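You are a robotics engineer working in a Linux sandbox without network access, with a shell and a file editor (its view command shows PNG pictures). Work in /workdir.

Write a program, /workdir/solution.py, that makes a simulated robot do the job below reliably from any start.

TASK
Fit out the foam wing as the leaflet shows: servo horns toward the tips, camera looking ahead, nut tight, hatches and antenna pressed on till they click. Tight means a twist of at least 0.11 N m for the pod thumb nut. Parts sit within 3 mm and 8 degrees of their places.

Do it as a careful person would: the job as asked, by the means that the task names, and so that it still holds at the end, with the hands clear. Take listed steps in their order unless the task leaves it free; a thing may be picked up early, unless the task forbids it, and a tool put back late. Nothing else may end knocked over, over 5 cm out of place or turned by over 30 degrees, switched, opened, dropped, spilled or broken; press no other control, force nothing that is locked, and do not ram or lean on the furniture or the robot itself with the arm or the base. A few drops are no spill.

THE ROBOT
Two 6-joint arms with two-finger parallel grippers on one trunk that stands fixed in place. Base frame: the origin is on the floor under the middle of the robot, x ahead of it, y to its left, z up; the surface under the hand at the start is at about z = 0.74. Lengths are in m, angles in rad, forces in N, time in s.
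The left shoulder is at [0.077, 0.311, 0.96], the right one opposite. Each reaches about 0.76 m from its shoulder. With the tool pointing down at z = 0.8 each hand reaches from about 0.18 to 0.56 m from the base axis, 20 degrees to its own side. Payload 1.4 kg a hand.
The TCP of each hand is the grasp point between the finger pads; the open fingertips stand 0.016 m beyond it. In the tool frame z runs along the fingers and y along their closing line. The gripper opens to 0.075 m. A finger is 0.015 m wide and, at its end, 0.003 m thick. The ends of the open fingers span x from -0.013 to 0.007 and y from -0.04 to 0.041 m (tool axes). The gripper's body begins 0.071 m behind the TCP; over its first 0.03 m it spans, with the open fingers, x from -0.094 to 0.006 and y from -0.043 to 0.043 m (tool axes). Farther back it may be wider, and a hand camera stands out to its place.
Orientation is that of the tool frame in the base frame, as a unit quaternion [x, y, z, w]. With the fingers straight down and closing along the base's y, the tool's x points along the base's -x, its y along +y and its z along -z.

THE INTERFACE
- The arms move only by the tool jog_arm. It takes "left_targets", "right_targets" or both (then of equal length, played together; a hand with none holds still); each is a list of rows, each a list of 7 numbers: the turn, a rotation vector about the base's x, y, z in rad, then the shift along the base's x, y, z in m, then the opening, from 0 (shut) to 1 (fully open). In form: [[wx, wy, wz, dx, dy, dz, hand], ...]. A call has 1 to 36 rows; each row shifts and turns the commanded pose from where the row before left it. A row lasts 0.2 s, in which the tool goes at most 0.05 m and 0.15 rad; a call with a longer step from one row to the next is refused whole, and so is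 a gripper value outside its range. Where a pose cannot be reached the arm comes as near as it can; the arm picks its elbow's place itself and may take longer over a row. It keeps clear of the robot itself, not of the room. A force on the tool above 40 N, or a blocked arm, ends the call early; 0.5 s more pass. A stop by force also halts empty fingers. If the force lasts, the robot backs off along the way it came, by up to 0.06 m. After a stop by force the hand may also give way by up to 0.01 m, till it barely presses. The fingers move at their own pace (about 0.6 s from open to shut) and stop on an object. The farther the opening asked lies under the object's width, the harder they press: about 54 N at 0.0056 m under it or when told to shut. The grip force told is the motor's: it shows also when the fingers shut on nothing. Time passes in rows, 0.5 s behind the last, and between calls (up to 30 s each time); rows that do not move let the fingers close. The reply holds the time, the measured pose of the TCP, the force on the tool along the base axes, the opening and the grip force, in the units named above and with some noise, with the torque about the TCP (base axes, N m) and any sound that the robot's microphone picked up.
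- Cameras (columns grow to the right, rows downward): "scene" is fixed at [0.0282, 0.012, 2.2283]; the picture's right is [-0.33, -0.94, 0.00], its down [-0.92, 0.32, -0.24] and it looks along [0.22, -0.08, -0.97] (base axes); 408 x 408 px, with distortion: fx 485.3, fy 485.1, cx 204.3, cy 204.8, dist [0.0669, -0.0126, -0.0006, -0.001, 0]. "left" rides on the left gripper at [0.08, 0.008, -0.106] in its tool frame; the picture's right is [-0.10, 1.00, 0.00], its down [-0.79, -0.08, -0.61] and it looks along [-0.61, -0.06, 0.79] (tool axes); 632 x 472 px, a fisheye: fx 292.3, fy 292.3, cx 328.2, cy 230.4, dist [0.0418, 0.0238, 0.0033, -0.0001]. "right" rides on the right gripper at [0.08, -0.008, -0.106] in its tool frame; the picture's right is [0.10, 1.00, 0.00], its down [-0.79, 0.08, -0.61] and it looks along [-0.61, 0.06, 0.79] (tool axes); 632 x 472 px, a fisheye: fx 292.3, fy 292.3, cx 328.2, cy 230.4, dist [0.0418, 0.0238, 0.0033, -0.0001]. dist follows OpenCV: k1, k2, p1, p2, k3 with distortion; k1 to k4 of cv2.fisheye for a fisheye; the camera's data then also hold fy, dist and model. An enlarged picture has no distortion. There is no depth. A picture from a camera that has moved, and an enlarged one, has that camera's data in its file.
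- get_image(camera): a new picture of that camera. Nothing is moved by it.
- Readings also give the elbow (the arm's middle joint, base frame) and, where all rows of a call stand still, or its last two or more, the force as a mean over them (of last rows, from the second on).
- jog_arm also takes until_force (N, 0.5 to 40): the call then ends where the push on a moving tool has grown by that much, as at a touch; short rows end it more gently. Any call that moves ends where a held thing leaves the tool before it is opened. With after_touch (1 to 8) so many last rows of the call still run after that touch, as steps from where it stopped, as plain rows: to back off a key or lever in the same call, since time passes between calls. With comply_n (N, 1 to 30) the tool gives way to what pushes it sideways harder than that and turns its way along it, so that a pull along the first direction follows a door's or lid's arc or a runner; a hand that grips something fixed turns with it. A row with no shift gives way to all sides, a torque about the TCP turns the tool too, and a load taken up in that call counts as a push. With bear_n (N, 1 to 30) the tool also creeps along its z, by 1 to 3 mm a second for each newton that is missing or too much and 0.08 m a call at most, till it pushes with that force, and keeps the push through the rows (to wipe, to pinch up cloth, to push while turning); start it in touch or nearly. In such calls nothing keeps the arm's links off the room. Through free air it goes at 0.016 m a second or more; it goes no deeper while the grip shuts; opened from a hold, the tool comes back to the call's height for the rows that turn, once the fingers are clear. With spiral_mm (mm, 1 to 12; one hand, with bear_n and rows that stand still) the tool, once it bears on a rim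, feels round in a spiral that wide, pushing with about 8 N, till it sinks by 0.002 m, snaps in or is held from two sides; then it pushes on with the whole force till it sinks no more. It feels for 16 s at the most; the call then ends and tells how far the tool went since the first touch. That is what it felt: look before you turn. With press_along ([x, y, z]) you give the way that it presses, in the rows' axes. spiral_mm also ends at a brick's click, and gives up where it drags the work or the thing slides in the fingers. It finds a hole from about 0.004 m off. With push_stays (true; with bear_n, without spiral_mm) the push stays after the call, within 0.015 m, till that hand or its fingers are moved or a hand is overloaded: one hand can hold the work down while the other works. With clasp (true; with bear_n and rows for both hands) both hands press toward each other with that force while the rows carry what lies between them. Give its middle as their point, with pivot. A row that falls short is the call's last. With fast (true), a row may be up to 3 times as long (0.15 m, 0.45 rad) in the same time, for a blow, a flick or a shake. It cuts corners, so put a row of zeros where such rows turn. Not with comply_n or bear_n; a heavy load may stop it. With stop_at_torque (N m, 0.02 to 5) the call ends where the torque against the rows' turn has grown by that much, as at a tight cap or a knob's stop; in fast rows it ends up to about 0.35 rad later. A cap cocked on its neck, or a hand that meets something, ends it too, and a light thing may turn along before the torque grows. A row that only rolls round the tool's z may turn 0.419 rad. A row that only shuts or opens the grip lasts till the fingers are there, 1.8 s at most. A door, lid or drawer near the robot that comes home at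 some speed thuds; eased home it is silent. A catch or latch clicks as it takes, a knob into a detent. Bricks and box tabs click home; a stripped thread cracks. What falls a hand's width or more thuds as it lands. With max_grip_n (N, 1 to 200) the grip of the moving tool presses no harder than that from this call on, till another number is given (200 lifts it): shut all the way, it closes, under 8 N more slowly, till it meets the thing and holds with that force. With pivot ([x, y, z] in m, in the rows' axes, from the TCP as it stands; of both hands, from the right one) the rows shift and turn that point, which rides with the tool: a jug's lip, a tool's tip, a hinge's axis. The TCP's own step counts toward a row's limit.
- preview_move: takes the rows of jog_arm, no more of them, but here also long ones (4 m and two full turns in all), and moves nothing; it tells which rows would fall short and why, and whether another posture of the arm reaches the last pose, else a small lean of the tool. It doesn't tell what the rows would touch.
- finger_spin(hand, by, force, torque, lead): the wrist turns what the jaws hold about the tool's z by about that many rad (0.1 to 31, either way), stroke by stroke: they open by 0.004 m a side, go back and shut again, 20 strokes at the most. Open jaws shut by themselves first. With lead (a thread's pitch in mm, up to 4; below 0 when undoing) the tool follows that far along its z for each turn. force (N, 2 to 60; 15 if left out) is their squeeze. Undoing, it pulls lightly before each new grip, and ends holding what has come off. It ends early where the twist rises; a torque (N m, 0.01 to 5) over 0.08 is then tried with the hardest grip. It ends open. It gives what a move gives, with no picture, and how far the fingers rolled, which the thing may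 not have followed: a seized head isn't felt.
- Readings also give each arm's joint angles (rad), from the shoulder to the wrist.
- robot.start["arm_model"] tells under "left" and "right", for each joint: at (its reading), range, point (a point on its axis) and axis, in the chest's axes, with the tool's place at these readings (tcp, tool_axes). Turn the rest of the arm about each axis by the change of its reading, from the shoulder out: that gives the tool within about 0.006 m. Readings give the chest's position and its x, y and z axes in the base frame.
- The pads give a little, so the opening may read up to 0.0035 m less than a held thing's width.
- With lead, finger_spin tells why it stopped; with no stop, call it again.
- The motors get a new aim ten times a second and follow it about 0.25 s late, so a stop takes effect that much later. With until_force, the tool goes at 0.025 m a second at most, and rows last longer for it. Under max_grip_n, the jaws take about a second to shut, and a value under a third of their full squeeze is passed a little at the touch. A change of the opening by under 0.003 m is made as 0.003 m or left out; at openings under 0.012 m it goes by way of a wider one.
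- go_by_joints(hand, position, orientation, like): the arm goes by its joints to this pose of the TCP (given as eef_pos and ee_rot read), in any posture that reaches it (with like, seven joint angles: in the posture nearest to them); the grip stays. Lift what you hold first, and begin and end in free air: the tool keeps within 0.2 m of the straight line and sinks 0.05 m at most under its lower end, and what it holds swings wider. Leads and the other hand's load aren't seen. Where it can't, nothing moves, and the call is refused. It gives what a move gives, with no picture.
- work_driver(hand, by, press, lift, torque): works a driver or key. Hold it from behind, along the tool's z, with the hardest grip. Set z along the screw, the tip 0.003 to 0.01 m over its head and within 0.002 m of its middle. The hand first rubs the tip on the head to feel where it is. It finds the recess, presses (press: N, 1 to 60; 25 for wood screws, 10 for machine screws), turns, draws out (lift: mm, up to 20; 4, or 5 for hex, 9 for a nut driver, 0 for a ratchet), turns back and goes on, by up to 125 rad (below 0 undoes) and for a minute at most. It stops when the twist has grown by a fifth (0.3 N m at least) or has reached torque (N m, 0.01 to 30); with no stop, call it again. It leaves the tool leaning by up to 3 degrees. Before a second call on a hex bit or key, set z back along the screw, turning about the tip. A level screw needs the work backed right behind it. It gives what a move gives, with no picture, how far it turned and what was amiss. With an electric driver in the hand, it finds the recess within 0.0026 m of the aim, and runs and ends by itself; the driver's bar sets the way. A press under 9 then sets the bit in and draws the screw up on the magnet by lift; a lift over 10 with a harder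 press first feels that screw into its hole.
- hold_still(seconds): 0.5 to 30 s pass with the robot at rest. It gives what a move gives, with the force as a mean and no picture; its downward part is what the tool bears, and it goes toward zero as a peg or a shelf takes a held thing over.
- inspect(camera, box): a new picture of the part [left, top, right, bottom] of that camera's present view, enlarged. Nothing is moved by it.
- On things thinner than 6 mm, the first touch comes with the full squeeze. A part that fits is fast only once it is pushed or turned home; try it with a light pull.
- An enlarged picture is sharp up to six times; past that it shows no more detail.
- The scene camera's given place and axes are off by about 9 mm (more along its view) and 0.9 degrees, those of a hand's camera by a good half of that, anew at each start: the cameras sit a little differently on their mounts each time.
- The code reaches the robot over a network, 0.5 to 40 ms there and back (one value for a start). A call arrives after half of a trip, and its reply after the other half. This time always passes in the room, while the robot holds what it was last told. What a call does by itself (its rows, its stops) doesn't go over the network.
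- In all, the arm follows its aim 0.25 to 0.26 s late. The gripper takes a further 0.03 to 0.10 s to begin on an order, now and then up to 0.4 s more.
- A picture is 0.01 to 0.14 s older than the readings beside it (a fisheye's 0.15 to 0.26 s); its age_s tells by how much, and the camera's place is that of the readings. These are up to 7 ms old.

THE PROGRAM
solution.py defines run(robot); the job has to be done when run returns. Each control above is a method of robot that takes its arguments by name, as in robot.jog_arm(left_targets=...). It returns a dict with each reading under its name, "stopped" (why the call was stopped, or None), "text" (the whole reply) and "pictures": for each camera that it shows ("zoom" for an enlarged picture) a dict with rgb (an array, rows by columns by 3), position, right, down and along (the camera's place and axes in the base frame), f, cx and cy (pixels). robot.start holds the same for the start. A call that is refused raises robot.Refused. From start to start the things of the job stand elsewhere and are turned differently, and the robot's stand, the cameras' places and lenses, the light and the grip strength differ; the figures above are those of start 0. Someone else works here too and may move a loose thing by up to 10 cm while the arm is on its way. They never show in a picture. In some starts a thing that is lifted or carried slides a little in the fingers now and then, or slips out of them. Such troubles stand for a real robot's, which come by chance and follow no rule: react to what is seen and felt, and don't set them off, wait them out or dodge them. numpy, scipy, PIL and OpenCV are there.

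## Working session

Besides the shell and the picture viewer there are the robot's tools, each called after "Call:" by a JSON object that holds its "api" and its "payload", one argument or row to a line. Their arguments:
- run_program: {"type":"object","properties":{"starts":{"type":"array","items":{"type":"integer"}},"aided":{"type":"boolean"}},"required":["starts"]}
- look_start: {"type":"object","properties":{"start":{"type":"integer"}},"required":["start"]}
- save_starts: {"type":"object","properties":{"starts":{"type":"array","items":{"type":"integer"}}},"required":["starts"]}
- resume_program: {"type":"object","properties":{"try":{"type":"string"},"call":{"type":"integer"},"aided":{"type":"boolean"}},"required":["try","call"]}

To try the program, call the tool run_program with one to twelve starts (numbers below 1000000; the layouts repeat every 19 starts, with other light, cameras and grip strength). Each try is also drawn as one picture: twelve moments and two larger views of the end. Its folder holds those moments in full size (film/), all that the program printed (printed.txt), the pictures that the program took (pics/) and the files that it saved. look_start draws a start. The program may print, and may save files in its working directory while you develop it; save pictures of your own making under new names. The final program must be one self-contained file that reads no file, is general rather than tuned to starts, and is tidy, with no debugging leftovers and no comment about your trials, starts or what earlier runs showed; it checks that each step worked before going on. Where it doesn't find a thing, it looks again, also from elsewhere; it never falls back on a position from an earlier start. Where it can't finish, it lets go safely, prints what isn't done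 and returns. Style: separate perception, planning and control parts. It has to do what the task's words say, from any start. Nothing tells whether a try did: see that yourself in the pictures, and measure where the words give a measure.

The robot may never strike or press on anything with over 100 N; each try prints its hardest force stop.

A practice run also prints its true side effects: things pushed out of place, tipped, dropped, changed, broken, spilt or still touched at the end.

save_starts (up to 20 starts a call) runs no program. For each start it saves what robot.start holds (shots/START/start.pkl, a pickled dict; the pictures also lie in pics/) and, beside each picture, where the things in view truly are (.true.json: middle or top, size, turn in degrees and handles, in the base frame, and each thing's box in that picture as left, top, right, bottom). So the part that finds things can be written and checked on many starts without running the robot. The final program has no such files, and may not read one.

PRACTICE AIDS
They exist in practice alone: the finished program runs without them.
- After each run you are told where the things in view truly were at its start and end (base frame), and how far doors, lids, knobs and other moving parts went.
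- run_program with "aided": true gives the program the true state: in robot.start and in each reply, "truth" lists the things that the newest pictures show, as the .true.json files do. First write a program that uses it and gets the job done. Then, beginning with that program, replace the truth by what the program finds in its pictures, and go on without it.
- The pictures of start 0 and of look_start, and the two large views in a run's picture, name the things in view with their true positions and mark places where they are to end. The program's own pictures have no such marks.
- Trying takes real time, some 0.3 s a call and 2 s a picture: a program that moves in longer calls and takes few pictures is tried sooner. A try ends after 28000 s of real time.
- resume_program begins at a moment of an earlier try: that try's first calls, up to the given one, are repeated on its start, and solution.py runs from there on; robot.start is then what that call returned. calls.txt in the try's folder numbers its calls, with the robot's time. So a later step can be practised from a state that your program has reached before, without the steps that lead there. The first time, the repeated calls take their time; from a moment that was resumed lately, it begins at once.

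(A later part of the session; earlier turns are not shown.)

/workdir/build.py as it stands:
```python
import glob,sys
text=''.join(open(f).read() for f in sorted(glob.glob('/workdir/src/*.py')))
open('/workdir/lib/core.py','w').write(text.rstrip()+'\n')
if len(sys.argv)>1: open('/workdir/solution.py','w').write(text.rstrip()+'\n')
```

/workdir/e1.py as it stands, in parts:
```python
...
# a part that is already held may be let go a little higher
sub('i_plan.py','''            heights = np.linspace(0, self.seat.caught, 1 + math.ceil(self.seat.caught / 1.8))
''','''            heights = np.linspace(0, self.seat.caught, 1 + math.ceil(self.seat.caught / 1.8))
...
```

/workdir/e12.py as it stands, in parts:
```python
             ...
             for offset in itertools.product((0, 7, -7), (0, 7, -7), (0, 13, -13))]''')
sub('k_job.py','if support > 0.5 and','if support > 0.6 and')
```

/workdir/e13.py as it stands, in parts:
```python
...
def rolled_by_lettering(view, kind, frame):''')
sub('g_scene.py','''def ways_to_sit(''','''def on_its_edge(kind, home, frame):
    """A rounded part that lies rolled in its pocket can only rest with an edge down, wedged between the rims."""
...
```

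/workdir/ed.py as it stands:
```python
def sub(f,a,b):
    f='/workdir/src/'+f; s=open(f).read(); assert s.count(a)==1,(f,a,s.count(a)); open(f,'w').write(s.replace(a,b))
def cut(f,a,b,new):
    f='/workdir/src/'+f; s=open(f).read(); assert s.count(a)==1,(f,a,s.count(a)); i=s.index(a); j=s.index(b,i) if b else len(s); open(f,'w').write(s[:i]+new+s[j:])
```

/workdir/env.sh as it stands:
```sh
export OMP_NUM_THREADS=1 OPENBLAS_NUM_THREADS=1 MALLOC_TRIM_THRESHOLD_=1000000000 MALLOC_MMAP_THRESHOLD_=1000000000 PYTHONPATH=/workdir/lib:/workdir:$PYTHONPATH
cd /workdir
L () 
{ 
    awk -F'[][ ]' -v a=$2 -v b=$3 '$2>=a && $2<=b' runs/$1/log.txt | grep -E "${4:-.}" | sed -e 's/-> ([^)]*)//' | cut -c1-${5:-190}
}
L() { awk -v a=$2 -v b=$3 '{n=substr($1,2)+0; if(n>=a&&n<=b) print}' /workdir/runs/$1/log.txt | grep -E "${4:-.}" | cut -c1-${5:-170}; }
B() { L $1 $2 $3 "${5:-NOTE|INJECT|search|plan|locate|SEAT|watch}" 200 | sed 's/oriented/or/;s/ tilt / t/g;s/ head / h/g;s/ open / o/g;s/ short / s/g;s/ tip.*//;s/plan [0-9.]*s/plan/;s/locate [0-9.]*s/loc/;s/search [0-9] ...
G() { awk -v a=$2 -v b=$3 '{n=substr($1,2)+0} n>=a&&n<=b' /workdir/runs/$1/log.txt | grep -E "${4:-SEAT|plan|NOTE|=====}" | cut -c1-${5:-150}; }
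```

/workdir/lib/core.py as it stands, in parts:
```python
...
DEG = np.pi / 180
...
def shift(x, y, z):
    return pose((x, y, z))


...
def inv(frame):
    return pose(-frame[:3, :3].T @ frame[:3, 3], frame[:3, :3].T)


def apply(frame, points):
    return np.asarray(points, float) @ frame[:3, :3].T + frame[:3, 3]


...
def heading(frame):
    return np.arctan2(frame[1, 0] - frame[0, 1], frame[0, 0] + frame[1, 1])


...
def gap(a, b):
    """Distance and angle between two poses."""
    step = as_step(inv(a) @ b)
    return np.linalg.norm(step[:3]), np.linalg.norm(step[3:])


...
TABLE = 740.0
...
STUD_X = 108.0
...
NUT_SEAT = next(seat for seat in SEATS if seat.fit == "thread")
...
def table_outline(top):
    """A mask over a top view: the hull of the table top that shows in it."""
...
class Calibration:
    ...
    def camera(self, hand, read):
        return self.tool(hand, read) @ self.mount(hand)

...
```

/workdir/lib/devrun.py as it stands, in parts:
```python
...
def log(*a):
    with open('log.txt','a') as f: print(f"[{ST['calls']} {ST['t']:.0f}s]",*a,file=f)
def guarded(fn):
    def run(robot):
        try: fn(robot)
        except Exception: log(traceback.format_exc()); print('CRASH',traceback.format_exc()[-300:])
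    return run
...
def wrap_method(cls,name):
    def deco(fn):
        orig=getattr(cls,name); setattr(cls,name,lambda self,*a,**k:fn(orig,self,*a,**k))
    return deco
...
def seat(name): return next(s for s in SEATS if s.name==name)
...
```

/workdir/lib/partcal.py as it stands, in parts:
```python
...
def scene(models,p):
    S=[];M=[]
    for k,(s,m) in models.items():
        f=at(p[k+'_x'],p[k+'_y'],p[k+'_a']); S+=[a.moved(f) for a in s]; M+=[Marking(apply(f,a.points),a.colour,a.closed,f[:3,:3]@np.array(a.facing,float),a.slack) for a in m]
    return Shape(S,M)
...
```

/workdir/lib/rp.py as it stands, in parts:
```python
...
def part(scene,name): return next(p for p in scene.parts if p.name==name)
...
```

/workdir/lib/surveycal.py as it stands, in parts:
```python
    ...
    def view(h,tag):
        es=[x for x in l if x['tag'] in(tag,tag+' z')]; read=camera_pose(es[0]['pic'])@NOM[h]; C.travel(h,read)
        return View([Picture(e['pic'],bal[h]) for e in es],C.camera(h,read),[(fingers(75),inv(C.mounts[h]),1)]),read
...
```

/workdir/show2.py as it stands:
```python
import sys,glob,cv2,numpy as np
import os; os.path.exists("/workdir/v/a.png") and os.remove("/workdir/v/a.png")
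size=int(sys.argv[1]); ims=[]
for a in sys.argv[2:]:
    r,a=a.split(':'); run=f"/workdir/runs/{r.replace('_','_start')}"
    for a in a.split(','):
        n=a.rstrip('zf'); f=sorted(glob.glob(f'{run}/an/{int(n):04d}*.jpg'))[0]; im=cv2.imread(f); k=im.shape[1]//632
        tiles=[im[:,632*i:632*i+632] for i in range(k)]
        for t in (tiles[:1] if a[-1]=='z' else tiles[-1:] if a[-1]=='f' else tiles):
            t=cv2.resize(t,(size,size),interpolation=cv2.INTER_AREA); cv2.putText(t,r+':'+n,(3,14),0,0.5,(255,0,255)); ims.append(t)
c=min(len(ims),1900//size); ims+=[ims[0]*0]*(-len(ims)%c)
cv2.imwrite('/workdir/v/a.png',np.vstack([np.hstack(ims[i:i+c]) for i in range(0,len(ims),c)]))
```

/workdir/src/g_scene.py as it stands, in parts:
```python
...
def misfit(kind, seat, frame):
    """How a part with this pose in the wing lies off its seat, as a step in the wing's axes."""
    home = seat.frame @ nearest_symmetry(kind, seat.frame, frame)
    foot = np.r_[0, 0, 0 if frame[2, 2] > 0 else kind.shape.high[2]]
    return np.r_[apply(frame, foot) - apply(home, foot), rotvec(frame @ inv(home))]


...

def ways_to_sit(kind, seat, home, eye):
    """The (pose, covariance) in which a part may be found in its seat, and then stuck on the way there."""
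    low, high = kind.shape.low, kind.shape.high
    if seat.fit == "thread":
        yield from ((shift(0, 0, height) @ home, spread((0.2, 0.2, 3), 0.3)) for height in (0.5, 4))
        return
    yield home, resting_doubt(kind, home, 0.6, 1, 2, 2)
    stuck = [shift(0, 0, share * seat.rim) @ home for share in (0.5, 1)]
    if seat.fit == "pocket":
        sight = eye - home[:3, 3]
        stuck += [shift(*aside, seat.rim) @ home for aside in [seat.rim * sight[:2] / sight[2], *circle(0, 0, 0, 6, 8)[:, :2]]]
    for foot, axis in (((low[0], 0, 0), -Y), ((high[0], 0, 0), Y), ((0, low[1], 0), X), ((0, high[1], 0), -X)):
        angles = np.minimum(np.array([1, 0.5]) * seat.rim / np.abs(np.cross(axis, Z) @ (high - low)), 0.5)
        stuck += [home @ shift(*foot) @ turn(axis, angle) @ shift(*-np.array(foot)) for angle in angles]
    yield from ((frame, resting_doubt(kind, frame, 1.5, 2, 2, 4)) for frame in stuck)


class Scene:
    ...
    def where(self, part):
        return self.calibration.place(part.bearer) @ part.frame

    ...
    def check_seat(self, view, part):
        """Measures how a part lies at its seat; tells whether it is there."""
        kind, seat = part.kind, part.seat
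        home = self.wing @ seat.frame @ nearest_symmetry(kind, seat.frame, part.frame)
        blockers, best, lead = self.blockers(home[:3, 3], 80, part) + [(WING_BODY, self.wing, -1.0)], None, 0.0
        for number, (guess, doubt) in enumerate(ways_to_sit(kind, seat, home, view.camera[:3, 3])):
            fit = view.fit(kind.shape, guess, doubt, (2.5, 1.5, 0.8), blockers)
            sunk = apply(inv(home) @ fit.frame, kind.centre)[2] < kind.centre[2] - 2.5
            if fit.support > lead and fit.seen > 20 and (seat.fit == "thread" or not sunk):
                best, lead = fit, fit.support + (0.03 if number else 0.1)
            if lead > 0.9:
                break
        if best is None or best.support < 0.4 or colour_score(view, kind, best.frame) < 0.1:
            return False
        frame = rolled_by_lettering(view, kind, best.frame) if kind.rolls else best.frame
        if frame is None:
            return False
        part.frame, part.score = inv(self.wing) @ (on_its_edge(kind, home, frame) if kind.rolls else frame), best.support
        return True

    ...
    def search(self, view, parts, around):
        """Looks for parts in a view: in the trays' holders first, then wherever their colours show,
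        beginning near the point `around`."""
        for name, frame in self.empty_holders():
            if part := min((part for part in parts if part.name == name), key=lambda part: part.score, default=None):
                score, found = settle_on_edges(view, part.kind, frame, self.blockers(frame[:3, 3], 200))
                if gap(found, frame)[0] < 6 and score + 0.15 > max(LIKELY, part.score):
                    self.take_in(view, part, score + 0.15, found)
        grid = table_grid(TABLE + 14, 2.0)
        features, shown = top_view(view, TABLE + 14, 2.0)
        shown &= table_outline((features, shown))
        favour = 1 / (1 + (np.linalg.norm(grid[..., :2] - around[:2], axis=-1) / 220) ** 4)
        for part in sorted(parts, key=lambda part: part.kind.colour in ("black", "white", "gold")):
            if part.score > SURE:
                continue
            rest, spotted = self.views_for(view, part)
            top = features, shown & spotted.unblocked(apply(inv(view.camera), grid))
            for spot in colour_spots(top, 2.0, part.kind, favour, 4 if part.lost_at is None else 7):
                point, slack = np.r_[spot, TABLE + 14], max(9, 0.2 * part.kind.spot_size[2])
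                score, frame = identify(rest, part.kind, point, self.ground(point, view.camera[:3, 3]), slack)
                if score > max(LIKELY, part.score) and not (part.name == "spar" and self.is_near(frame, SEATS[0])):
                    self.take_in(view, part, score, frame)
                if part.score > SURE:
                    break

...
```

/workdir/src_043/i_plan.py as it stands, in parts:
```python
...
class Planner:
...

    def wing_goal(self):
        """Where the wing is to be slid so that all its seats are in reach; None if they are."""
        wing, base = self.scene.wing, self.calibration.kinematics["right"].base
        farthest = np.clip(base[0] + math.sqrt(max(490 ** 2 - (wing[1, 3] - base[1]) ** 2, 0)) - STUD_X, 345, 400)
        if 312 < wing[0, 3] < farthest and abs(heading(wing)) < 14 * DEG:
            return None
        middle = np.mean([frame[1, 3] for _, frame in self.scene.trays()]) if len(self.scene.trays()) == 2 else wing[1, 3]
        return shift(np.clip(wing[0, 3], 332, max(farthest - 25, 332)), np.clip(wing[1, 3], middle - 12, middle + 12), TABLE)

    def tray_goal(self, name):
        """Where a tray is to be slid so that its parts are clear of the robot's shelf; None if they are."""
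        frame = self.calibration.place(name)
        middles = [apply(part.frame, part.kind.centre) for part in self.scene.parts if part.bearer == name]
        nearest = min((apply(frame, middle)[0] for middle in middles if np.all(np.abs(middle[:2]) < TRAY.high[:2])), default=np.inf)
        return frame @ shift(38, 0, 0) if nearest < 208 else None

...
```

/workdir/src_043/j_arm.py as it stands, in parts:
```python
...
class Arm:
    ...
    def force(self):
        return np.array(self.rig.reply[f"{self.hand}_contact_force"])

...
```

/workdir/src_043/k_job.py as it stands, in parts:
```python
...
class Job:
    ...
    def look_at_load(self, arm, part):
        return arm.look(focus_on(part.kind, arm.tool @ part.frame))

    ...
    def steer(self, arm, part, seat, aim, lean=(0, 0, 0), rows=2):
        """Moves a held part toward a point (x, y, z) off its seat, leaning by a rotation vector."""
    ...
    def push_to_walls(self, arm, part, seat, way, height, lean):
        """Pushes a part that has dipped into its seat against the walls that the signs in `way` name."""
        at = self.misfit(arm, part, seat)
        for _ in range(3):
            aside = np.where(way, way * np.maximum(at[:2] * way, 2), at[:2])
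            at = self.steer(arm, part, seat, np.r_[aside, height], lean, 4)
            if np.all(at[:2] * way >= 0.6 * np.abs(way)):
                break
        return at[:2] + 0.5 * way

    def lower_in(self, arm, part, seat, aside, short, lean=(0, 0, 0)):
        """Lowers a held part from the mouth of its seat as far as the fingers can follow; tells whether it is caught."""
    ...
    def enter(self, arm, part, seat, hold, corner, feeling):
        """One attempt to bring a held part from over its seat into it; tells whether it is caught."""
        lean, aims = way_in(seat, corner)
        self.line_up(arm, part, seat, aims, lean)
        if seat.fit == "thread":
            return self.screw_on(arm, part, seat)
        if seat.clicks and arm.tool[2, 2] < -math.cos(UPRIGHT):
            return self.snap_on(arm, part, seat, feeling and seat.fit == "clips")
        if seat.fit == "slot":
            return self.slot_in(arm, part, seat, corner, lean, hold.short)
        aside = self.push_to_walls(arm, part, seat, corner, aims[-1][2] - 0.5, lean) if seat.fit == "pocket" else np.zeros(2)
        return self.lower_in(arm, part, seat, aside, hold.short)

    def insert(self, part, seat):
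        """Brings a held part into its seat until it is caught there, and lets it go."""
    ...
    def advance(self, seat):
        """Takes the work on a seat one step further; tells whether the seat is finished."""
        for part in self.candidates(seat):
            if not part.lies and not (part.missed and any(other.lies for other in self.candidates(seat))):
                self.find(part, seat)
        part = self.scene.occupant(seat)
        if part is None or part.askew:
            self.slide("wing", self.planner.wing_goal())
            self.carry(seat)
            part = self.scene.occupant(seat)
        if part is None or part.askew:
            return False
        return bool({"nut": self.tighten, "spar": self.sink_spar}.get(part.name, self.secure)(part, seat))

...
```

```bash
cd /workdir; source env.sh; cat > e14.py <<'E'
from ed import *
cut('i_plan.py','    def wing_goal(self):','    def tray_goal(','''    def wing_goal(self, nut_is_on):
        """Where the wing is to be slid so that all its seats are in reach; None if they are.  Once the nut is on,
        the nose has to be over the table, which ends a little short of the trays, lest a push on it tip the wing."""
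        wing, base = self.scene.wing, self.calibration.kinematics["right"].base
        trays = np.array([frame[:2, 3] for _, frame in self.scene.trays()])
        nearest, farthest = 312, np.clip(base[0] + math.sqrt(max(490 ** 2 - (wing[1, 3] - base[1]) ** 2, 0)) - STUD_X, 345, 400)
        if nut_is_on:
            nearest, farthest = np.clip(trays[:, 0].min() - 90, nearest, 370), 415
        if nearest < wing[0, 3] < farthest and abs(heading(wing)) < 14 * DEG:
            return None
        x, middle = np.clip(wing[0, 3], nearest + 20, max(farthest - 25, nearest + 20)), trays[:, 1].mean()
        return shift(x, np.clip(wing[1, 3], middle - 12, middle + 12), TABLE)

''')
sub('k_job.py','self.planner.wing_goal())','self.planner.wing_goal(NUT_SEAT in self.done))')
sub('k_job.py','''        """Pushes a part that has dipped into its seat against the walls that the signs in `way` name."""
        at = self.misfit(arm, part, seat)
        for _ in range(3):
            aside = np.where(way, way * np.maximum(at[:2] * way, 2), at[:2])
            at = self.steer(arm, part, seat, np.r_[aside, height], lean, 4)
            if np.all''','''        """Pushes a part that has dipped into its seat against the walls that the signs in `way` name.
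        Gives the offset at which it is to be lowered; None if it bears on a pocket's rim instead."""
        at = self.misfit(arm, part, seat)
        for _ in range(3):
            aside = np.where(way, way * np.maximum(at[:2] * way, 2), at[:2])
            at = self.steer(arm, part, seat, np.r_[aside, height], lean, 4)
            if seat.fit == "pocket" and at[2] > height + 3 and arm.force[2] > FIRM_TOUCH:
                return None
            if np.all''')
sub('k_job.py','''        return self.lower_in(arm, part, seat, aside, hold.short)

    def insert''','''        return aside is not None and self.lower_in(arm, part, seat, aside, hold.short)

    def insert''')
sub('g_scene.py','''def ways_to_sit(kind, seat, home, eye):
    """The (pose, covariance) in which a part may be found in its seat, and then stuck on the way there."""''',
'''def ways_to_sit(kind, seat, home, last, eye):
    """The (pose, covariance) in which a part may be found in its seat, and then stuck on the way there,
    be it as it was `last` seen or otherwise."""''')
sub('g_scene.py','''    stuck = [shift(0, 0, share * seat.rim) @ home for share in (0.5, 1)]
''','''    stuck = [last] * bool(gap(last, home)[0] > 4) + [shift(0, 0, share * seat.rim) @ home for share in (0.5, 1)]
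''')
sub('g_scene.py','ways_to_sit(kind, seat, home, view.camera[:3, 3])','ways_to_sit(kind, seat, home, self.wing @ part.frame, view.camera[:3, 3])')
sub('g_scene.py','''        shown &= table_outline((features, shown))
''','''        shown &= table_outline((features, shown)) | np.all(np.abs(apply(inv(self.wing), grid)[..., :2]) < (160, 50), -1)
''')
E
python3 e14.py; grep -n "LIGHT_TOUCH =\|BLOCKED =" src/*.py; grep -n "def trays" -A4 src/g_scene.py; grep -n "check_seat(" src/*.py; grep -n "def force" -A12 src/j_arm.py; grep -n "self.force" src/j_arm.py
```

```text
src/j_arm.py:6:BLOCKED = 10.0      # N
src/k_job.py:11:LIGHT_TOUCH = 2.5               # N
154:    def trays(self):
155-        return [(tray, self.calibration.place(tray.name)) for tray in TRAYS.values() if tray.name in self.calibration.known]
156-
157-    def holders(self):
158-        """The kinds of part that the trays have holders for, each with its pose there."""
src/g_scene.py:325:        return (part.name == "spar" or self.check_seat(view, part)) if part.seat else self.locate(view, part)
src/g_scene.py:375:    def check_seat(self, view, part):
src/g_scene.py:456:        if self.check_seat(view, trial) and trial.score > 0.6 and colour_score(view, part.kind, self.where(trial)) > 0.3:
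src/k_job.py:454:            if scene.wing_seen and scene.check_seat(view, part):
src/k_job.py:456:        if not any(scene.check_seat(view, part) for view in self.views_aslant(part)):
src/k_job.py:552:        if not (self.scene.wing_seen and self.scene.check_seat(view, part)):
69:    def force(self):
70-        return np.array(self.rig.reply[f"{self.hand}_contact_force"])
71-
72-    def as_obstacles(self):
73-        part = self.rig.scene.load(self.hand)
74-        load = [(part.kind.shape, self.tool @ part.frame)] if part else []
75-        return arm_obstacles(self.rig.calibration.kinematics[self.hand], self.tool, self.width) + load
76-
77-    def jog(self, steps, **options):
78-        """Sends steps (shift, rotation vector) as rows; tells why they were stopped, if they were."""
79-        rows = [[*map(float, step[3:]), *(float(value) / 1000 for value in step[:3]), self.opening / FULL_OPENING] for step in steps]
80-        for first in range(0, len(rows), self.MOST_ROWS):
81-            reply = self.rig.call("jog_arm", **{f"{self.hand}_targets": rows[first:first + self.MOST_ROWS]}, **options)
111:            if distance < tolerance and angle < 0.02 * tolerance or np.linalg.norm(self.force) > BLOCKED:
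```

```bash
cd /workdir; source env.sh; python3 - <<'E'
from ed import *
sub('k_job.py','LIGHT_TOUCH = 2.5               # N\n','LIGHT_TOUCH = 2.5               # N\nFIRM_TOUCH = 5.5                # N\n')
E
python3 build.py; sed -n 1,32p src/k_job.py; cat > solution.py <<'E'
import sys,os; sys.path[:0]=['/workdir/lib','/workdir']; os.environ['OMP_NUM_THREADS']=os.environ['OPENBLAS_NUM_THREADS']='1'
from devrun import *
START=int(os.getcwd().split('start')[-1])
ST['cap']=4200
if START in (253,255): ST['tip']=[(7,9),(-4,-8)][START==255]
@wrap_method(Job,'enter')
def _(orig,job,arm,part,seat,hold,corner,feeling):
    if not ST.get('tip') or part.name!='camera': return orig(job,arm,part,seat,hold,corner,feeling)
    off=ST.pop('tip'); log('INJECT tip',off)
    job.steer(arm,part,seat,np.r_[off,seat.rim+6],rows=4); job.look_at_load(arm,part)
    job.steer(arm,part,seat,np.r_[off,seat.rim+1],rows=3); job.steer(arm,part,seat,np.r_[off,seat.rim],rows=2)
    return True
run=guarded(core.run)
E
python3 -c "print([k%19 for k in (1013,253,255,236,243)])"
```

```text
# ======================================================================================
# Control: the job
# ======================================================================================


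SNAP_FORCES = (27, 31, 34)      # N
TIGHT = 0.15                    # N m
PITCH = 0.7                     # of the nut's thread
NEARLY_DOWN, SEATED = 1.0, 2.2  # the nut's height under which it is turned slowly, and under which a stop is its seat
UPRIGHT = 10 * DEG
LIGHT_TOUCH = 2.5               # N
FIRM_TOUCH = 5.5                # N


def focus_on(kind, frame, border=12):
    return apply(frame, kind.shape.middle), kind.shape.extent + border


class Job:
    def __init__(self, rig):
        self.rig, self.arms, self.scene, self.planner = rig, rig.arms, rig.scene, rig.planner
        self.done = []      # the seats on which the work is over

    # ---- finding things

    def survey(self):
        """Calibrates both hands and finds the wing, the leaflet, the trays and the parts."""
        self.arms["right"].park()
        for arm in self.arms.values():
            arm.other.park()
            self.calibrate(arm)
            self.survey_tray(arm)
[6, 6, 8, 8, 15]
```

Call:
{"api": "run_program", "payload": {
  "starts": [1013,253,255,236,243],
  "aided": true
}}

```text
start 1013: the program ran to its end; ended at 1081 s after 805 calls; force stops 0; side effects: none; picture: runs/044_start1013/film.png
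truly, at the start (base frame, m): foam wing middle [0.459, -0.018, 0.758], turned -88.0 degrees; carbon spar middle [0.46, -0.304, 0.75], turned -3.0 degrees; wing battery middle [0.356, 0.37, 0.756], turned -90.0 degrees; radio receiver middle [0.336, 0.31, 0.751], turned -90.0 degrees; autopilot module middle [0.425, 0.382, 0.752], turned -81.0 degrees; motor driver middle [0.39, 0.312, 0.751], turned 96.0 degrees; wing camera middle [0.482, 0.324, 0.757], turned -96.0 degrees; satellite receiver middle [0.436, 0.308, 0.752], turned -90.0 degrees; video transmitter middle [0.494, 0.37, 0.755], turned -90.0 degrees; servo middle [0.34, 0.256, 0.756], turned -90.0 degrees; servo middle [0.396, 0.256, 0.756], turned -90.0 degrees; wing fin middle [0.471, 0.258, 0.783], turned -90.0 degrees; wing fin middle [0.553, 0.258, 0.783], turned -90.0 degrees; motor pod middle [0.548, 0.34, 0.759], turned -90.0 degrees; nose hatch middle [0.387, -0.36, 0.753], turned -93.0 degrees; tail hatch middle [0.515, -0.367, 0.752], turned -93.0 degrees
truly, at the end (base frame, m): foam wing middle [0.361, -0.02, 0.758], turned -90.0 degrees; carbon spar middle [0.379, -0.019, 0.756], turned 90.0 degrees; wing camera middle [0.232, -0.02, 0.772], turned -90.0 degrees; satellite receiver middle [0.348, 0.052, 0.762], turned -180.0 degrees; video transmitter middle [0.349, -0.092, 0.764], turned 90.0 degrees; servo middle [0.421, 0.102, 0.758], turned 90.0 degrees; servo middle [0.423, -0.141, 0.758], turned -90.0 degrees; wing fin middle [0.447, -0.223, 0.782], turned -90.0 degrees; wing fin middle [0.444, 0.183, 0.782], turned -89.0 degrees; motor pod middle [0.489, -0.019, 0.782], turned -91.0 degrees; nose hatch middle [0.312, -0.02, 0.777], turned -90.0 degrees; tail hatch middle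 [0.418, -0.019, 0.775], turned -90.0 degrees; pod thumb nut middle [0.467, -0.019, 0.777], turned 111.0 degrees; stubby antenna middle [0.349, -0.092, 0.79], turned -172.0 degrees; hatch tray middle [0.448, -0.372, 0.746], turned -93.0 degrees; wing gear tray middle [0.444, 0.32, 0.749], turned -90.0 degrees
The wing is fitted out.

start 253: the program ran to its end; ended at 1068 s after 761 calls; force stops 0; side effects: none; picture: runs/044_start253/film.png
truly, at the start (base frame, m): foam wing middle [0.459, -0.018, 0.758], turned -88.0 degrees; carbon spar middle [0.46, -0.304, 0.75], turned -3.0 degrees; wing battery middle [0.356, 0.37, 0.756], turned -90.0 degrees; radio receiver middle [0.336, 0.31, 0.751], turned -90.0 degrees; autopilot module middle [0.425, 0.382, 0.752], turned -81.0 degrees; motor driver middle [0.39, 0.312, 0.751], turned 96.0 degrees; wing camera middle [0.482, 0.324, 0.757], turned -96.0 degrees; satellite receiver middle [0.436, 0.308, 0.752], turned -90.0 degrees; video transmitter middle [0.494, 0.37, 0.755], turned -90.0 degrees; servo middle [0.34, 0.256, 0.756], turned -90.0 degrees; servo middle [0.396, 0.256, 0.756], turned -90.0 degrees; wing fin middle [0.471, 0.258, 0.783], turned -90.0 degrees; wing fin middle [0.553, 0.258, 0.783], turned -90.0 degrees; motor pod middle [0.548, 0.34, 0.759], turned -90.0 degrees; nose hatch middle [0.387, -0.36, 0.753], turned -93.0 degrees; tail hatch middle [0.515, -0.367, 0.752], turned -93.0 degrees
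truly, at the end (base frame, m): foam wing middle [0.368, -0.019, 0.758], turned -90.0 degrees; carbon spar middle [0.386, -0.019, 0.756], turned 90.0 degrees; wing camera middle [0.239, -0.02, 0.772], turned -90.0 degrees; satellite receiver middle [0.354, 0.053, 0.762], turned -180.0 degrees; video transmitter middle [0.356, -0.091, 0.764], turned 91.0 degrees; servo middle [0.428, 0.104, 0.758], turned 90.0 degrees; servo middle [0.43, -0.14, 0.758], turned -90.0 degrees; wing fin middle [0.453, -0.221, 0.782], turned -90.0 degrees; wing fin middle [0.452, 0.184, 0.782], turned -89.0 degrees; motor pod middle [0.496, -0.018, 0.782], turned -91.0 degrees; nose hatch middle [0.319, -0.019, 0.777], turned -90.0 degrees; tail hatch middle [0.425, -0.019, 0.775], turned -90.0 degrees; pod thumb nut middle [0.474, -0.018, 0.777], turned 108.0 degrees; stubby antenna middle [0.356, -0.091, 0.79], turned 126.0 degrees; hatch tray middle [0.448, -0.372, 0.746], turned -93.0 degrees; wing gear tray middle [0.444, 0.32, 0.749], turned -90.0 degrees
The wing is fitted out.

start 255: the program ran to its end; ended at 1099 s after 799 calls; force stops 0; side effects: none; picture: runs/044_start255/film.png
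truly, at the start (base frame, m): foam wing middle [0.471, -0.03, 0.758], turned -90.0 degrees; carbon spar middle [0.462, -0.336, 0.75], turned 0.0 degrees; wing battery middle [0.386, 0.406, 0.756], turned -102.0 degrees; radio receiver middle [0.354, 0.351, 0.751], turned -102.0 degrees; autopilot module middle [0.469, 0.374, 0.752], turned -52.0 degrees; motor driver middle [0.396, 0.342, 0.751], turned -102.0 degrees; wing camera middle [0.507, 0.316, 0.757], turned -102.0 degrees; satellite receiver middle [0.451, 0.328, 0.752], turned -102.0 degrees; video transmitter middle [0.521, 0.376, 0.755], turned -102.0 degrees; servo middle [0.346, 0.298, 0.756], turned -102.0 degrees; servo middle [0.385, 0.287, 0.756], turned 40.0 degrees; wing fin middle [0.474, 0.272, 0.783], turned -102.0 degrees; wing fin middle [0.554, 0.254, 0.783], turned -102.0 degrees; motor pod middle [0.567, 0.335, 0.759], turned -102.0 degrees; nose hatch middle [0.391, -0.396, 0.753], turned -90.0 degrees; tail hatch middle [0.551, -0.456, 0.752], turned -71.0 degrees
truly, at the end (base frame, m): foam wing middle [0.373, -0.02, 0.758], turned -91.0 degrees; carbon spar middle [0.391, -0.021, 0.756], turned 89.0 degrees; wing camera middle [0.243, -0.018, 0.772], turned -91.0 degrees; satellite receiver middle [0.361, 0.051, 0.762], turned 89.0 degrees; video transmitter middle [0.358, -0.093, 0.764], turned 89.0 degrees; servo middle [0.431, -0.144, 0.758], turned -91.0 degrees; servo middle [0.436, 0.1, 0.758], turned 89.0 degrees; wing fin middle [0.452, -0.226, 0.782], turned -91.0 degrees; wing fin middle [0.462, 0.18, 0.782], turned -91.0 degrees; motor pod middle [0.5, -0.024, 0.782], turned -92.0 degrees; nose hatch middle [0.324, -0.019, 0.777], turned -91.0 degrees; tail hatch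 middle [0.43, -0.022, 0.775], turned -91.0 degrees; pod thumb nut middle [0.479, -0.023, 0.777], turned 139.0 degrees; stubby antenna middle [0.358, -0.093, 0.79], turned 105.0 degrees; hatch tray middle [0.453, -0.404, 0.746], turned -90.0 degrees; wing gear tray middle [0.461, 0.338, 0.749], turned -102.0 degrees
The wing is fitted out.

start 236: the program ran to its end; ended at 531 s after 274 calls; force stops 0; side effects: none; picture: runs/044_start236/film.png
truly, at the start (base frame, m): foam wing middle [0.471, -0.03, 0.758], turned -90.0 degrees; carbon spar middle [0.462, -0.336, 0.75], turned 0.0 degrees; wing battery middle [0.386, 0.406, 0.756], turned -102.0 degrees; radio receiver middle [0.354, 0.351, 0.751], turned -102.0 degrees; autopilot module middle [0.469, 0.374, 0.752], turned -52.0 degrees; motor driver middle [0.396, 0.342, 0.751], turned -102.0 degrees; wing camera middle [0.507, 0.316, 0.757], turned -102.0 degrees; satellite receiver middle [0.451, 0.328, 0.752], turned -102.0 degrees; video transmitter middle [0.521, 0.376, 0.755], turned -102.0 degrees; servo middle [0.346, 0.298, 0.756], turned -102.0 degrees; servo middle [0.385, 0.287, 0.756], turned 40.0 degrees; wing fin middle [0.474, 0.272, 0.783], turned -102.0 degrees; wing fin middle [0.554, 0.254, 0.783], turned -102.0 degrees; motor pod middle [0.567, 0.335, 0.759], turned -102.0 degrees; nose hatch middle [0.391, -0.396, 0.753], turned -90.0 degrees; tail hatch middle [0.551, -0.456, 0.752], turned -71.0 degrees
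truly, at the end (base frame, m): foam wing middle [0.332, -0.023, 0.758], turned -91.0 degrees; carbon spar middle [0.463, -0.312, 0.746], turned 0.0 degrees; wing battery middle [0.386, 0.406, 0.756], turned -102.0 degrees; radio receiver middle [0.354, 0.351, 0.751], turned -102.0 degrees; autopilot module middle [0.469, 0.374, 0.752], turned -52.0 degrees; motor driver middle [0.396, 0.342, 0.751], turned -102.0 degrees; wing camera middle [0.507, 0.316, 0.757], turned -102.0 degrees; satellite receiver middle [0.451, 0.328, 0.752], turned -102.0 degrees; video transmitter middle [0.521, 0.376, 0.755], turned -102.0 degrees; servo middle [0.346, 0.298, 0.756], turned -102.0 degrees; servo middle [0.385, 0.287, 0.756], turned 40.0 degrees; wing fin middle [0.474, 0.272, 0.783], turned -102.0 degrees; wing fin middle [0.554, 0.254, 0.783], turned -102.0 degrees; motor pod middle [0.567, 0.335, 0.759], turned -102.0 degrees; nose hatch middle [0.397, -0.446, 0.753], turned 96.0 degrees; tail hatch middle [0.555, -0.451, 0.752], turned -76.0 degrees
Not done, or not sure: spar, left servo, right servo, battery, autopilot, radio receiver, motor driver, video transmitter, satellite receiver, motor pod, thumb nut, tail hatch, nose hatch, antenna, camera, right fin, left fin

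start 243: the program ran to its end; ended at 1292 s after 869 calls; force stops 0; side effects: none; picture: runs/044_start243/film.png
truly, at the start (base frame, m): foam wing middle [0.447, 0.011, 0.758], turned -90.0 degrees; carbon spar middle [0.452, -0.252, 0.75], turned 0.0 degrees; wing battery middle [0.35, 0.411, 0.756], turned -78.0 degrees; radio receiver middle [0.343, 0.348, 0.751], turned -78.0 degrees; autopilot module middle [0.428, 0.428, 0.752], turned -78.0 degrees; motor driver middle [0.512, 0.277, 0.747], turned 175.0 degrees; wing camera middle [0.498, 0.379, 0.757], turned -78.0 degrees; satellite receiver middle [0.441, 0.367, 0.752], turned -78.0 degrees; video transmitter middle [0.485, 0.44, 0.755], turned -78.0 degrees; servo middle [0.358, 0.296, 0.756], turned -78.0 degrees; servo middle [0.413, 0.308, 0.756], turned -78.0 degrees; wing fin middle [0.486, 0.325, 0.783], turned -78.0 degrees; wing fin middle [0.566, 0.343, 0.783], turned -78.0 degrees; motor pod middle [0.544, 0.422, 0.759], turned -78.0 degrees; nose hatch middle [0.382, -0.312, 0.753], turned -90.0 degrees; tail hatch middle [0.512, -0.352, 0.752], turned 127.0 degrees
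truly, at the end (base frame, m): foam wing middle [0.377, 0.031, 0.758], turned -91.0 degrees; wing camera middle [0.247, 0.032, 0.772], turned -91.0 degrees; satellite receiver middle [0.364, 0.102, 0.762], turned 180.0 degrees; servo middle [0.436, -0.092, 0.758], turned -90.0 degrees; servo middle [0.438, 0.152, 0.758], turned 90.0 degrees; wing fin middle [0.462, 0.232, 0.782], turned -90.0 degrees; wing fin middle [0.459, -0.173, 0.782], turned -90.0 degrees; motor pod middle [0.504, 0.03, 0.782], turned -92.0 degrees; nose hatch middle [0.328, 0.031, 0.777], turned -91.0 degrees; tail hatch middle [0.434, 0.03, 0.775], turned 90.0 degrees; pod thumb nut middle [0.483, 0.03, 0.777], turned -148.0 degrees; stubby antenna middle [0.363, -0.041, 0.79], turned 59.0 degrees; wing gear tray middle [0.447, 0.38, 0.749], turned -78.0 degrees; hatch tray middle [0.444, -0.321, 0.746], turned -90.0 degrees
The wing is fitted out.
```

```bash
cd /workdir; source env.sh; cut -c1-185 runs/044_start236/log.txt | grep -v "^\[[0-9]* [0-9]*s\] [LR] [0-9]*r" | sed -n '14,62p'; python3 t27.py 044 | cut -c1-400 | head -30
```

```text
[37 60s] look R wing (-4.0 -3.1 -0.4 | -0.0 0.1 -0.2)
[37 60s] locate 0.1s spar True 0.68 (0.0 -0.2 -0.2 | 0.0 -0.0 0.1) up 1.00 oriented True
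[43 67s] NOTE the spar slipped out of the fingers
[46 69s] look R wing (-0.1 0.4 -0.1 | -0.1 0.1 0.1)
[46 69s] search 3s spar:0.00
[49 76s] look R wing (0.8 -2.9 0.4 | 0.1 -0.1 -0.3)
[49 76s] search 1s spar:0.58*
[49 76s] plan 4.6s spar table 13.9 right tilt 0 head 1 open 21 short 0.0 > HANDOVER tip (1.6 -4.4 6.0) w 12.0
[52 86s] look R wing (-0.8 2.8 -0.6 | -0.0 0.1 0.2)
[52 86s] locate 0.9s spar True 0.70 (-2.2 -2.1 -0.2 | -0.2 -0.0 0.0) up 0.00 oriented True
[59 98s] look R wing (0.5 -0.9 -1.8 | 0.1 -0.1 -0.1) load 0.73 (0.4 -2.1 0.9 | -1.0 -1.8 0.2)  
[60 105s] NOTE the spar slipped out of the fingers
[63 108s] look R wing (-1.7 -0.2 0.7 | -0.4 0.1 0.1)
[63 108s] search 3s spar:0.45
[66 116s] look R wing (1.8 -1.4 0.7 | 0.1 -0.1 -0.4)
[66 116s] locate 1.3s spar True 0.45 (7.8 -8.5 14.7 | 19.4 -0.5 -3.2) up 0.94 oriented True
[66 116s] plan 1.8s spar spar 2.6 right tilt 19 head 87 open 14 short 0.0 > right tilt 0 head 90 open 12 short 13.5 tip (0.0 -1.0 5.6) w 5.0
[69 123s] look R wing (-1.5 0.4 0.7 | -0.2 0.0 0.3)
[69 123s] locate 1.0s spar True 0.61 (-6.9 22.2 -18.9 | -19.4 0.5 3.2) up 1.00 oriented True
[69 123s] plan 1.8s spar spar 2.4 left tilt 0 head -90 open 14 short 0.0 > left tilt 0 head -90 open 12 short 13.5 tip (0.0 -1.0 5.6) w 5.0
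[73 135s] look L wing (-0.3 -0.0 -0.5 | 0.2 -0.5 -0.1)
[73 135s] locate 0.1s spar True 0.69 (-0.2 0.3 -0.6 | 0.0 -0.0 -0.0) up 1.00 oriented True
[79 142s] NOTE the fingers did not close on the spar
[80 143s] plan 2.2s spar spar 2.4 right tilt 0 head 90 open 14 short 0.0 > right tilt 0 head 90 open 12 short 13.5 tip (0.0 -1.0 5.6) w 5.0
[84 153s] look R wing (0.8 -0.2 -0.8 | 0.2 0.1 -0.2)
[84 153s] locate 0.1s spar True 0.68 (0.2 0.3 -0.6 | -0.0 0.0 0.1) up 1.00 oriented True
[88 158s] NOTE the fingers did not close on the spar
[92 162s] look R wing (-1.5 0.8 -0.5 | 0.0 0.0 0.2)
[92 162s] search 3s spar:0.45
[95 170s] look R wing (2.1 -0.9 0.6 | 0.0 -0.1 -0.3)
[95 170s] locate 1.1s spar True 0.46 (3.4 11.3 -0.5 | -0.0 12.3 -0.1) up 1.00 oriented True
[95 170s] plan 3.5s spar spar 5.9 left tilt 30 head -90 open 12 short 0.0 > left tilt 30 head -90 open 12 short 13.5 tip (0.0 -2.6 3.6) w 5.0
[99 185s] look L wing (0.7 0.6 1.4 | 0.0 -0.1 -0.1)
[99 185s] locate 0.9s spar True 0.62 (-1.4 -0.1 4.2 | -0.0 -0.0 0.0) up 1.00 oriented True
[104 192s] NOTE the fingers did not close on the spar
[105 193s] plan 3.9s spar spar 5.4 right tilt 30 head 90 open 14 short 0.0 > right tilt 30 head 90 open 12 short 13.5 tip (0.0 -1.8 4.9) w 5.0
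[109 205s] look R wing (-0.6 -1.0 0.6 | -0.2 -0.1 0.0)
[109 205s] locate 0.9s spar True 0.59 (-0.1 1.7 -1.1 | -0.0 0.0 0.0) up 1.00 oriented True
[113 212s] NOTE the fingers did not close on the spar
[117 216s] look R wing (-0.0 0.6 -1.1 | 0.2 0.2 -0.0)
[117 216s] search 3s spar:0.44
[120 223s] look R wing (-0.4 2.0 0.9 | -0.0 -0.0 0.3)
[120 223s] locate 0.9s spar True 0.54 (0.6 1.7 3.8 | 0.0 0.0 0.1) up 0.98 oriented True
[120 223s] plan 4.4s spar spar 6.9 left tilt 12 head -90 open 14 short 0.0 > left tilt 0 head -90 open 12 short 13.5 tip (0.0 27.1 5.5) w 5.0
[124 236s] look L wing (-1.9 -0.4 -2.2 | 0.0 0.2 0.1)
[124 236s] locate 0.9s spar True 0.45 (0.4 0.4 0.6 | -0.0 -0.3 -0.2) up 0.98 oriented True
[128 242s] NOTE the fingers did not close on the spar
[129 244s] plan 4.6s spar spar 7.5 right tilt 12 head 90 open 14 short 0.0 > right tilt 0 head 90 open 12 short 13.5 tip (0.0 -29.1 5.5) w 5.0
[133 256s] look R wing (0.2 -1.9 0.2 | 0.1 0.2 -0.2)
== 044_start236 531 s tor pod, thumb nut, tail hatch, nose hatch, antenna, camera, right fin, left fin
  spar@20 497s s12 DROPx2; the fingers did not close on _x13
== 044_start243 1292 s The wing is fitted out.Traceback (most recent call last):
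  File "/workdir/t27.py", line 18, in <module>
    if o['notes'] or o['inf'] or o['t']>int(sys.argv[2]): print(f"  {o['name']}@{o['c']} {o['t']}s"+(f" inf{o['inf']}" if o['inf'] else '')+(f" s{o['search']}" if o['search'] else ''),'; '.join(f"{k}{'x%d'%v if v>1 else ''}" for k,v in o['notes'].items()))
                                            ~~~~~~~~^^^
IndexError: list index out of range
```

```bash
cd /workdir; source env.sh; ls runs/044_start236/an | sed -n '14,44p' | tr '\n' ' '; L 044_start236 38 60 | cut -c1-170; python3 show2.py 520 044_236:49f,52f,59f,63f,66f,69f,73f,84f,92f
```

```text
0066.jpg 0069.jpg 0073.jpg 0084.jpg 0092.jpg 0095.jpg 0099.jpg 0109.jpg 0117.jpg 0120.jpg 0124.jpg 0133.jpg 0144.jpg 0147.jpg 0150.jpg 0153.jpg 0164.jpg 0167.jpg 0176.jpg 0179.jpg 0182.jpg 0185.jpg 0193.jpg 0200.jpg 0203.jpg 0206.jpg 0209.jpg 0212.jpg 0222.jpg 0225.jpg 0228.jpg [38 62s] R 3r (4.3 1.1 -40.4) -> (475.6 -325.1 782.5) F (-2.5 0.3 0.9) w13.5    
[39 63s] R 2r (-1.6 1.0 -10.7) -> (474.5 -324.9 772.4) F (-1.3 -0.1 0.5) w13.5    
[40 64s] R 2r (-0.5 0.8 -6.6) -> (474.1 -323.2 766.2) F (0.7 -0.5 -0.1) w13.5    
[41 65s] R 1r (0.0 0.0 0.0) -> (474.3 -323.4 765.5) F (0.8 0.1 0.9) w4.0    
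[42 66s] R 4r (0.2 -0.0 45.0) -> (471.6 -322.9 805.2) F (-0.4 0.5 -1.0) w4.0    
[43 67s] R 13r (-103.9 299.5 6.3) -> (469.3 -252.6 848.1) F (-1.4 -1.1 -0.4) w0.0    stopped in row 4 (right hand): the held thing left the tool; the commanded pose is no
[43 67s] NOTE the spar slipped out of the fingers
[44 69s] R 2r (-0.0 8.7 4.1) -> (467.6 -243.5 849.8) F (1.4 0.6 -0.1) w74.9    
[46 69s] look R wing (-0.1 0.4 -0.1 | -0.1 0.1 0.1)
[46 69s] search 3s spar:0.00
[47 76s] R 13r (-7.4 -14.3 2.2) -> (461.0 -256.1 853.8) F (-2.0 0.1 -1.1) w74.9    
[49 76s] look R wing (0.8 -2.9 0.4 | 0.1 -0.1 -0.3)
[49 76s] search 1s spar:0.58*
[49 76s] plan 4.6s spar table 13.9 right tilt 0 head 1 open 21 short 0.0 > HANDOVER tip (1.6 -4.4 6.0) w 12.0
[50 86s] R 14r (17.2 -45.1 -36.9) -> (481.5 -305.6 820.6) F (0.8 0.8 0.0) w21.5    
[52 86s] look R wing (-0.8 2.8 -0.6 | -0.0 0.1 0.2)
[52 86s] locate 0.9s spar True 0.70 (-2.2 -2.1 -0.2 | -0.2 -0.0 0.0) up 0.00 oriented True
[53 90s] R 3r (1.1 -5.2 -40.0) -> (481.7 -308.1 780.5) F (-0.6 -0.3 -0.1) w21.5    
[54 90s] R 2r (0.3 -0.0 -10.6) -> (482.6 -308.7 769.1) F (-0.4 1.4 1.0) w21.5    
[55 91s] R 2r (-0.5 0.6 -5.2) -> (482.3 -308.2 763.5) F (1.5 0.9 0.8) w21.5    
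[56 97s] R 1r (0.0 0.0 0.0) -> (482.2 -307.7 763.6) F (0.3 0.7 1.6) w13.5    
[57 98s] R 4r (0.2 -0.0 45.0) -> (481.3 -308.0 798.1) F (0.7 0.2 -1.2) w13.5    
[59 98s] look R wing (0.5 -0.9 -1.8 | 0.1 -0.1 -0.1) load 0.73 (0.4 -2.1 0.9 | -1.0 -1.8 0.2)  
[60 105s] R 20r (-95.5 301.7 134.9) -> (368.9 -3.5 946.6) F (0.3 -0.5 0.1) w0.0  rel (26.9 9.2 187.8 | -33.9 26.1 28.3)  
[60 105s] NOTE the spar slipped out of the fingers
```

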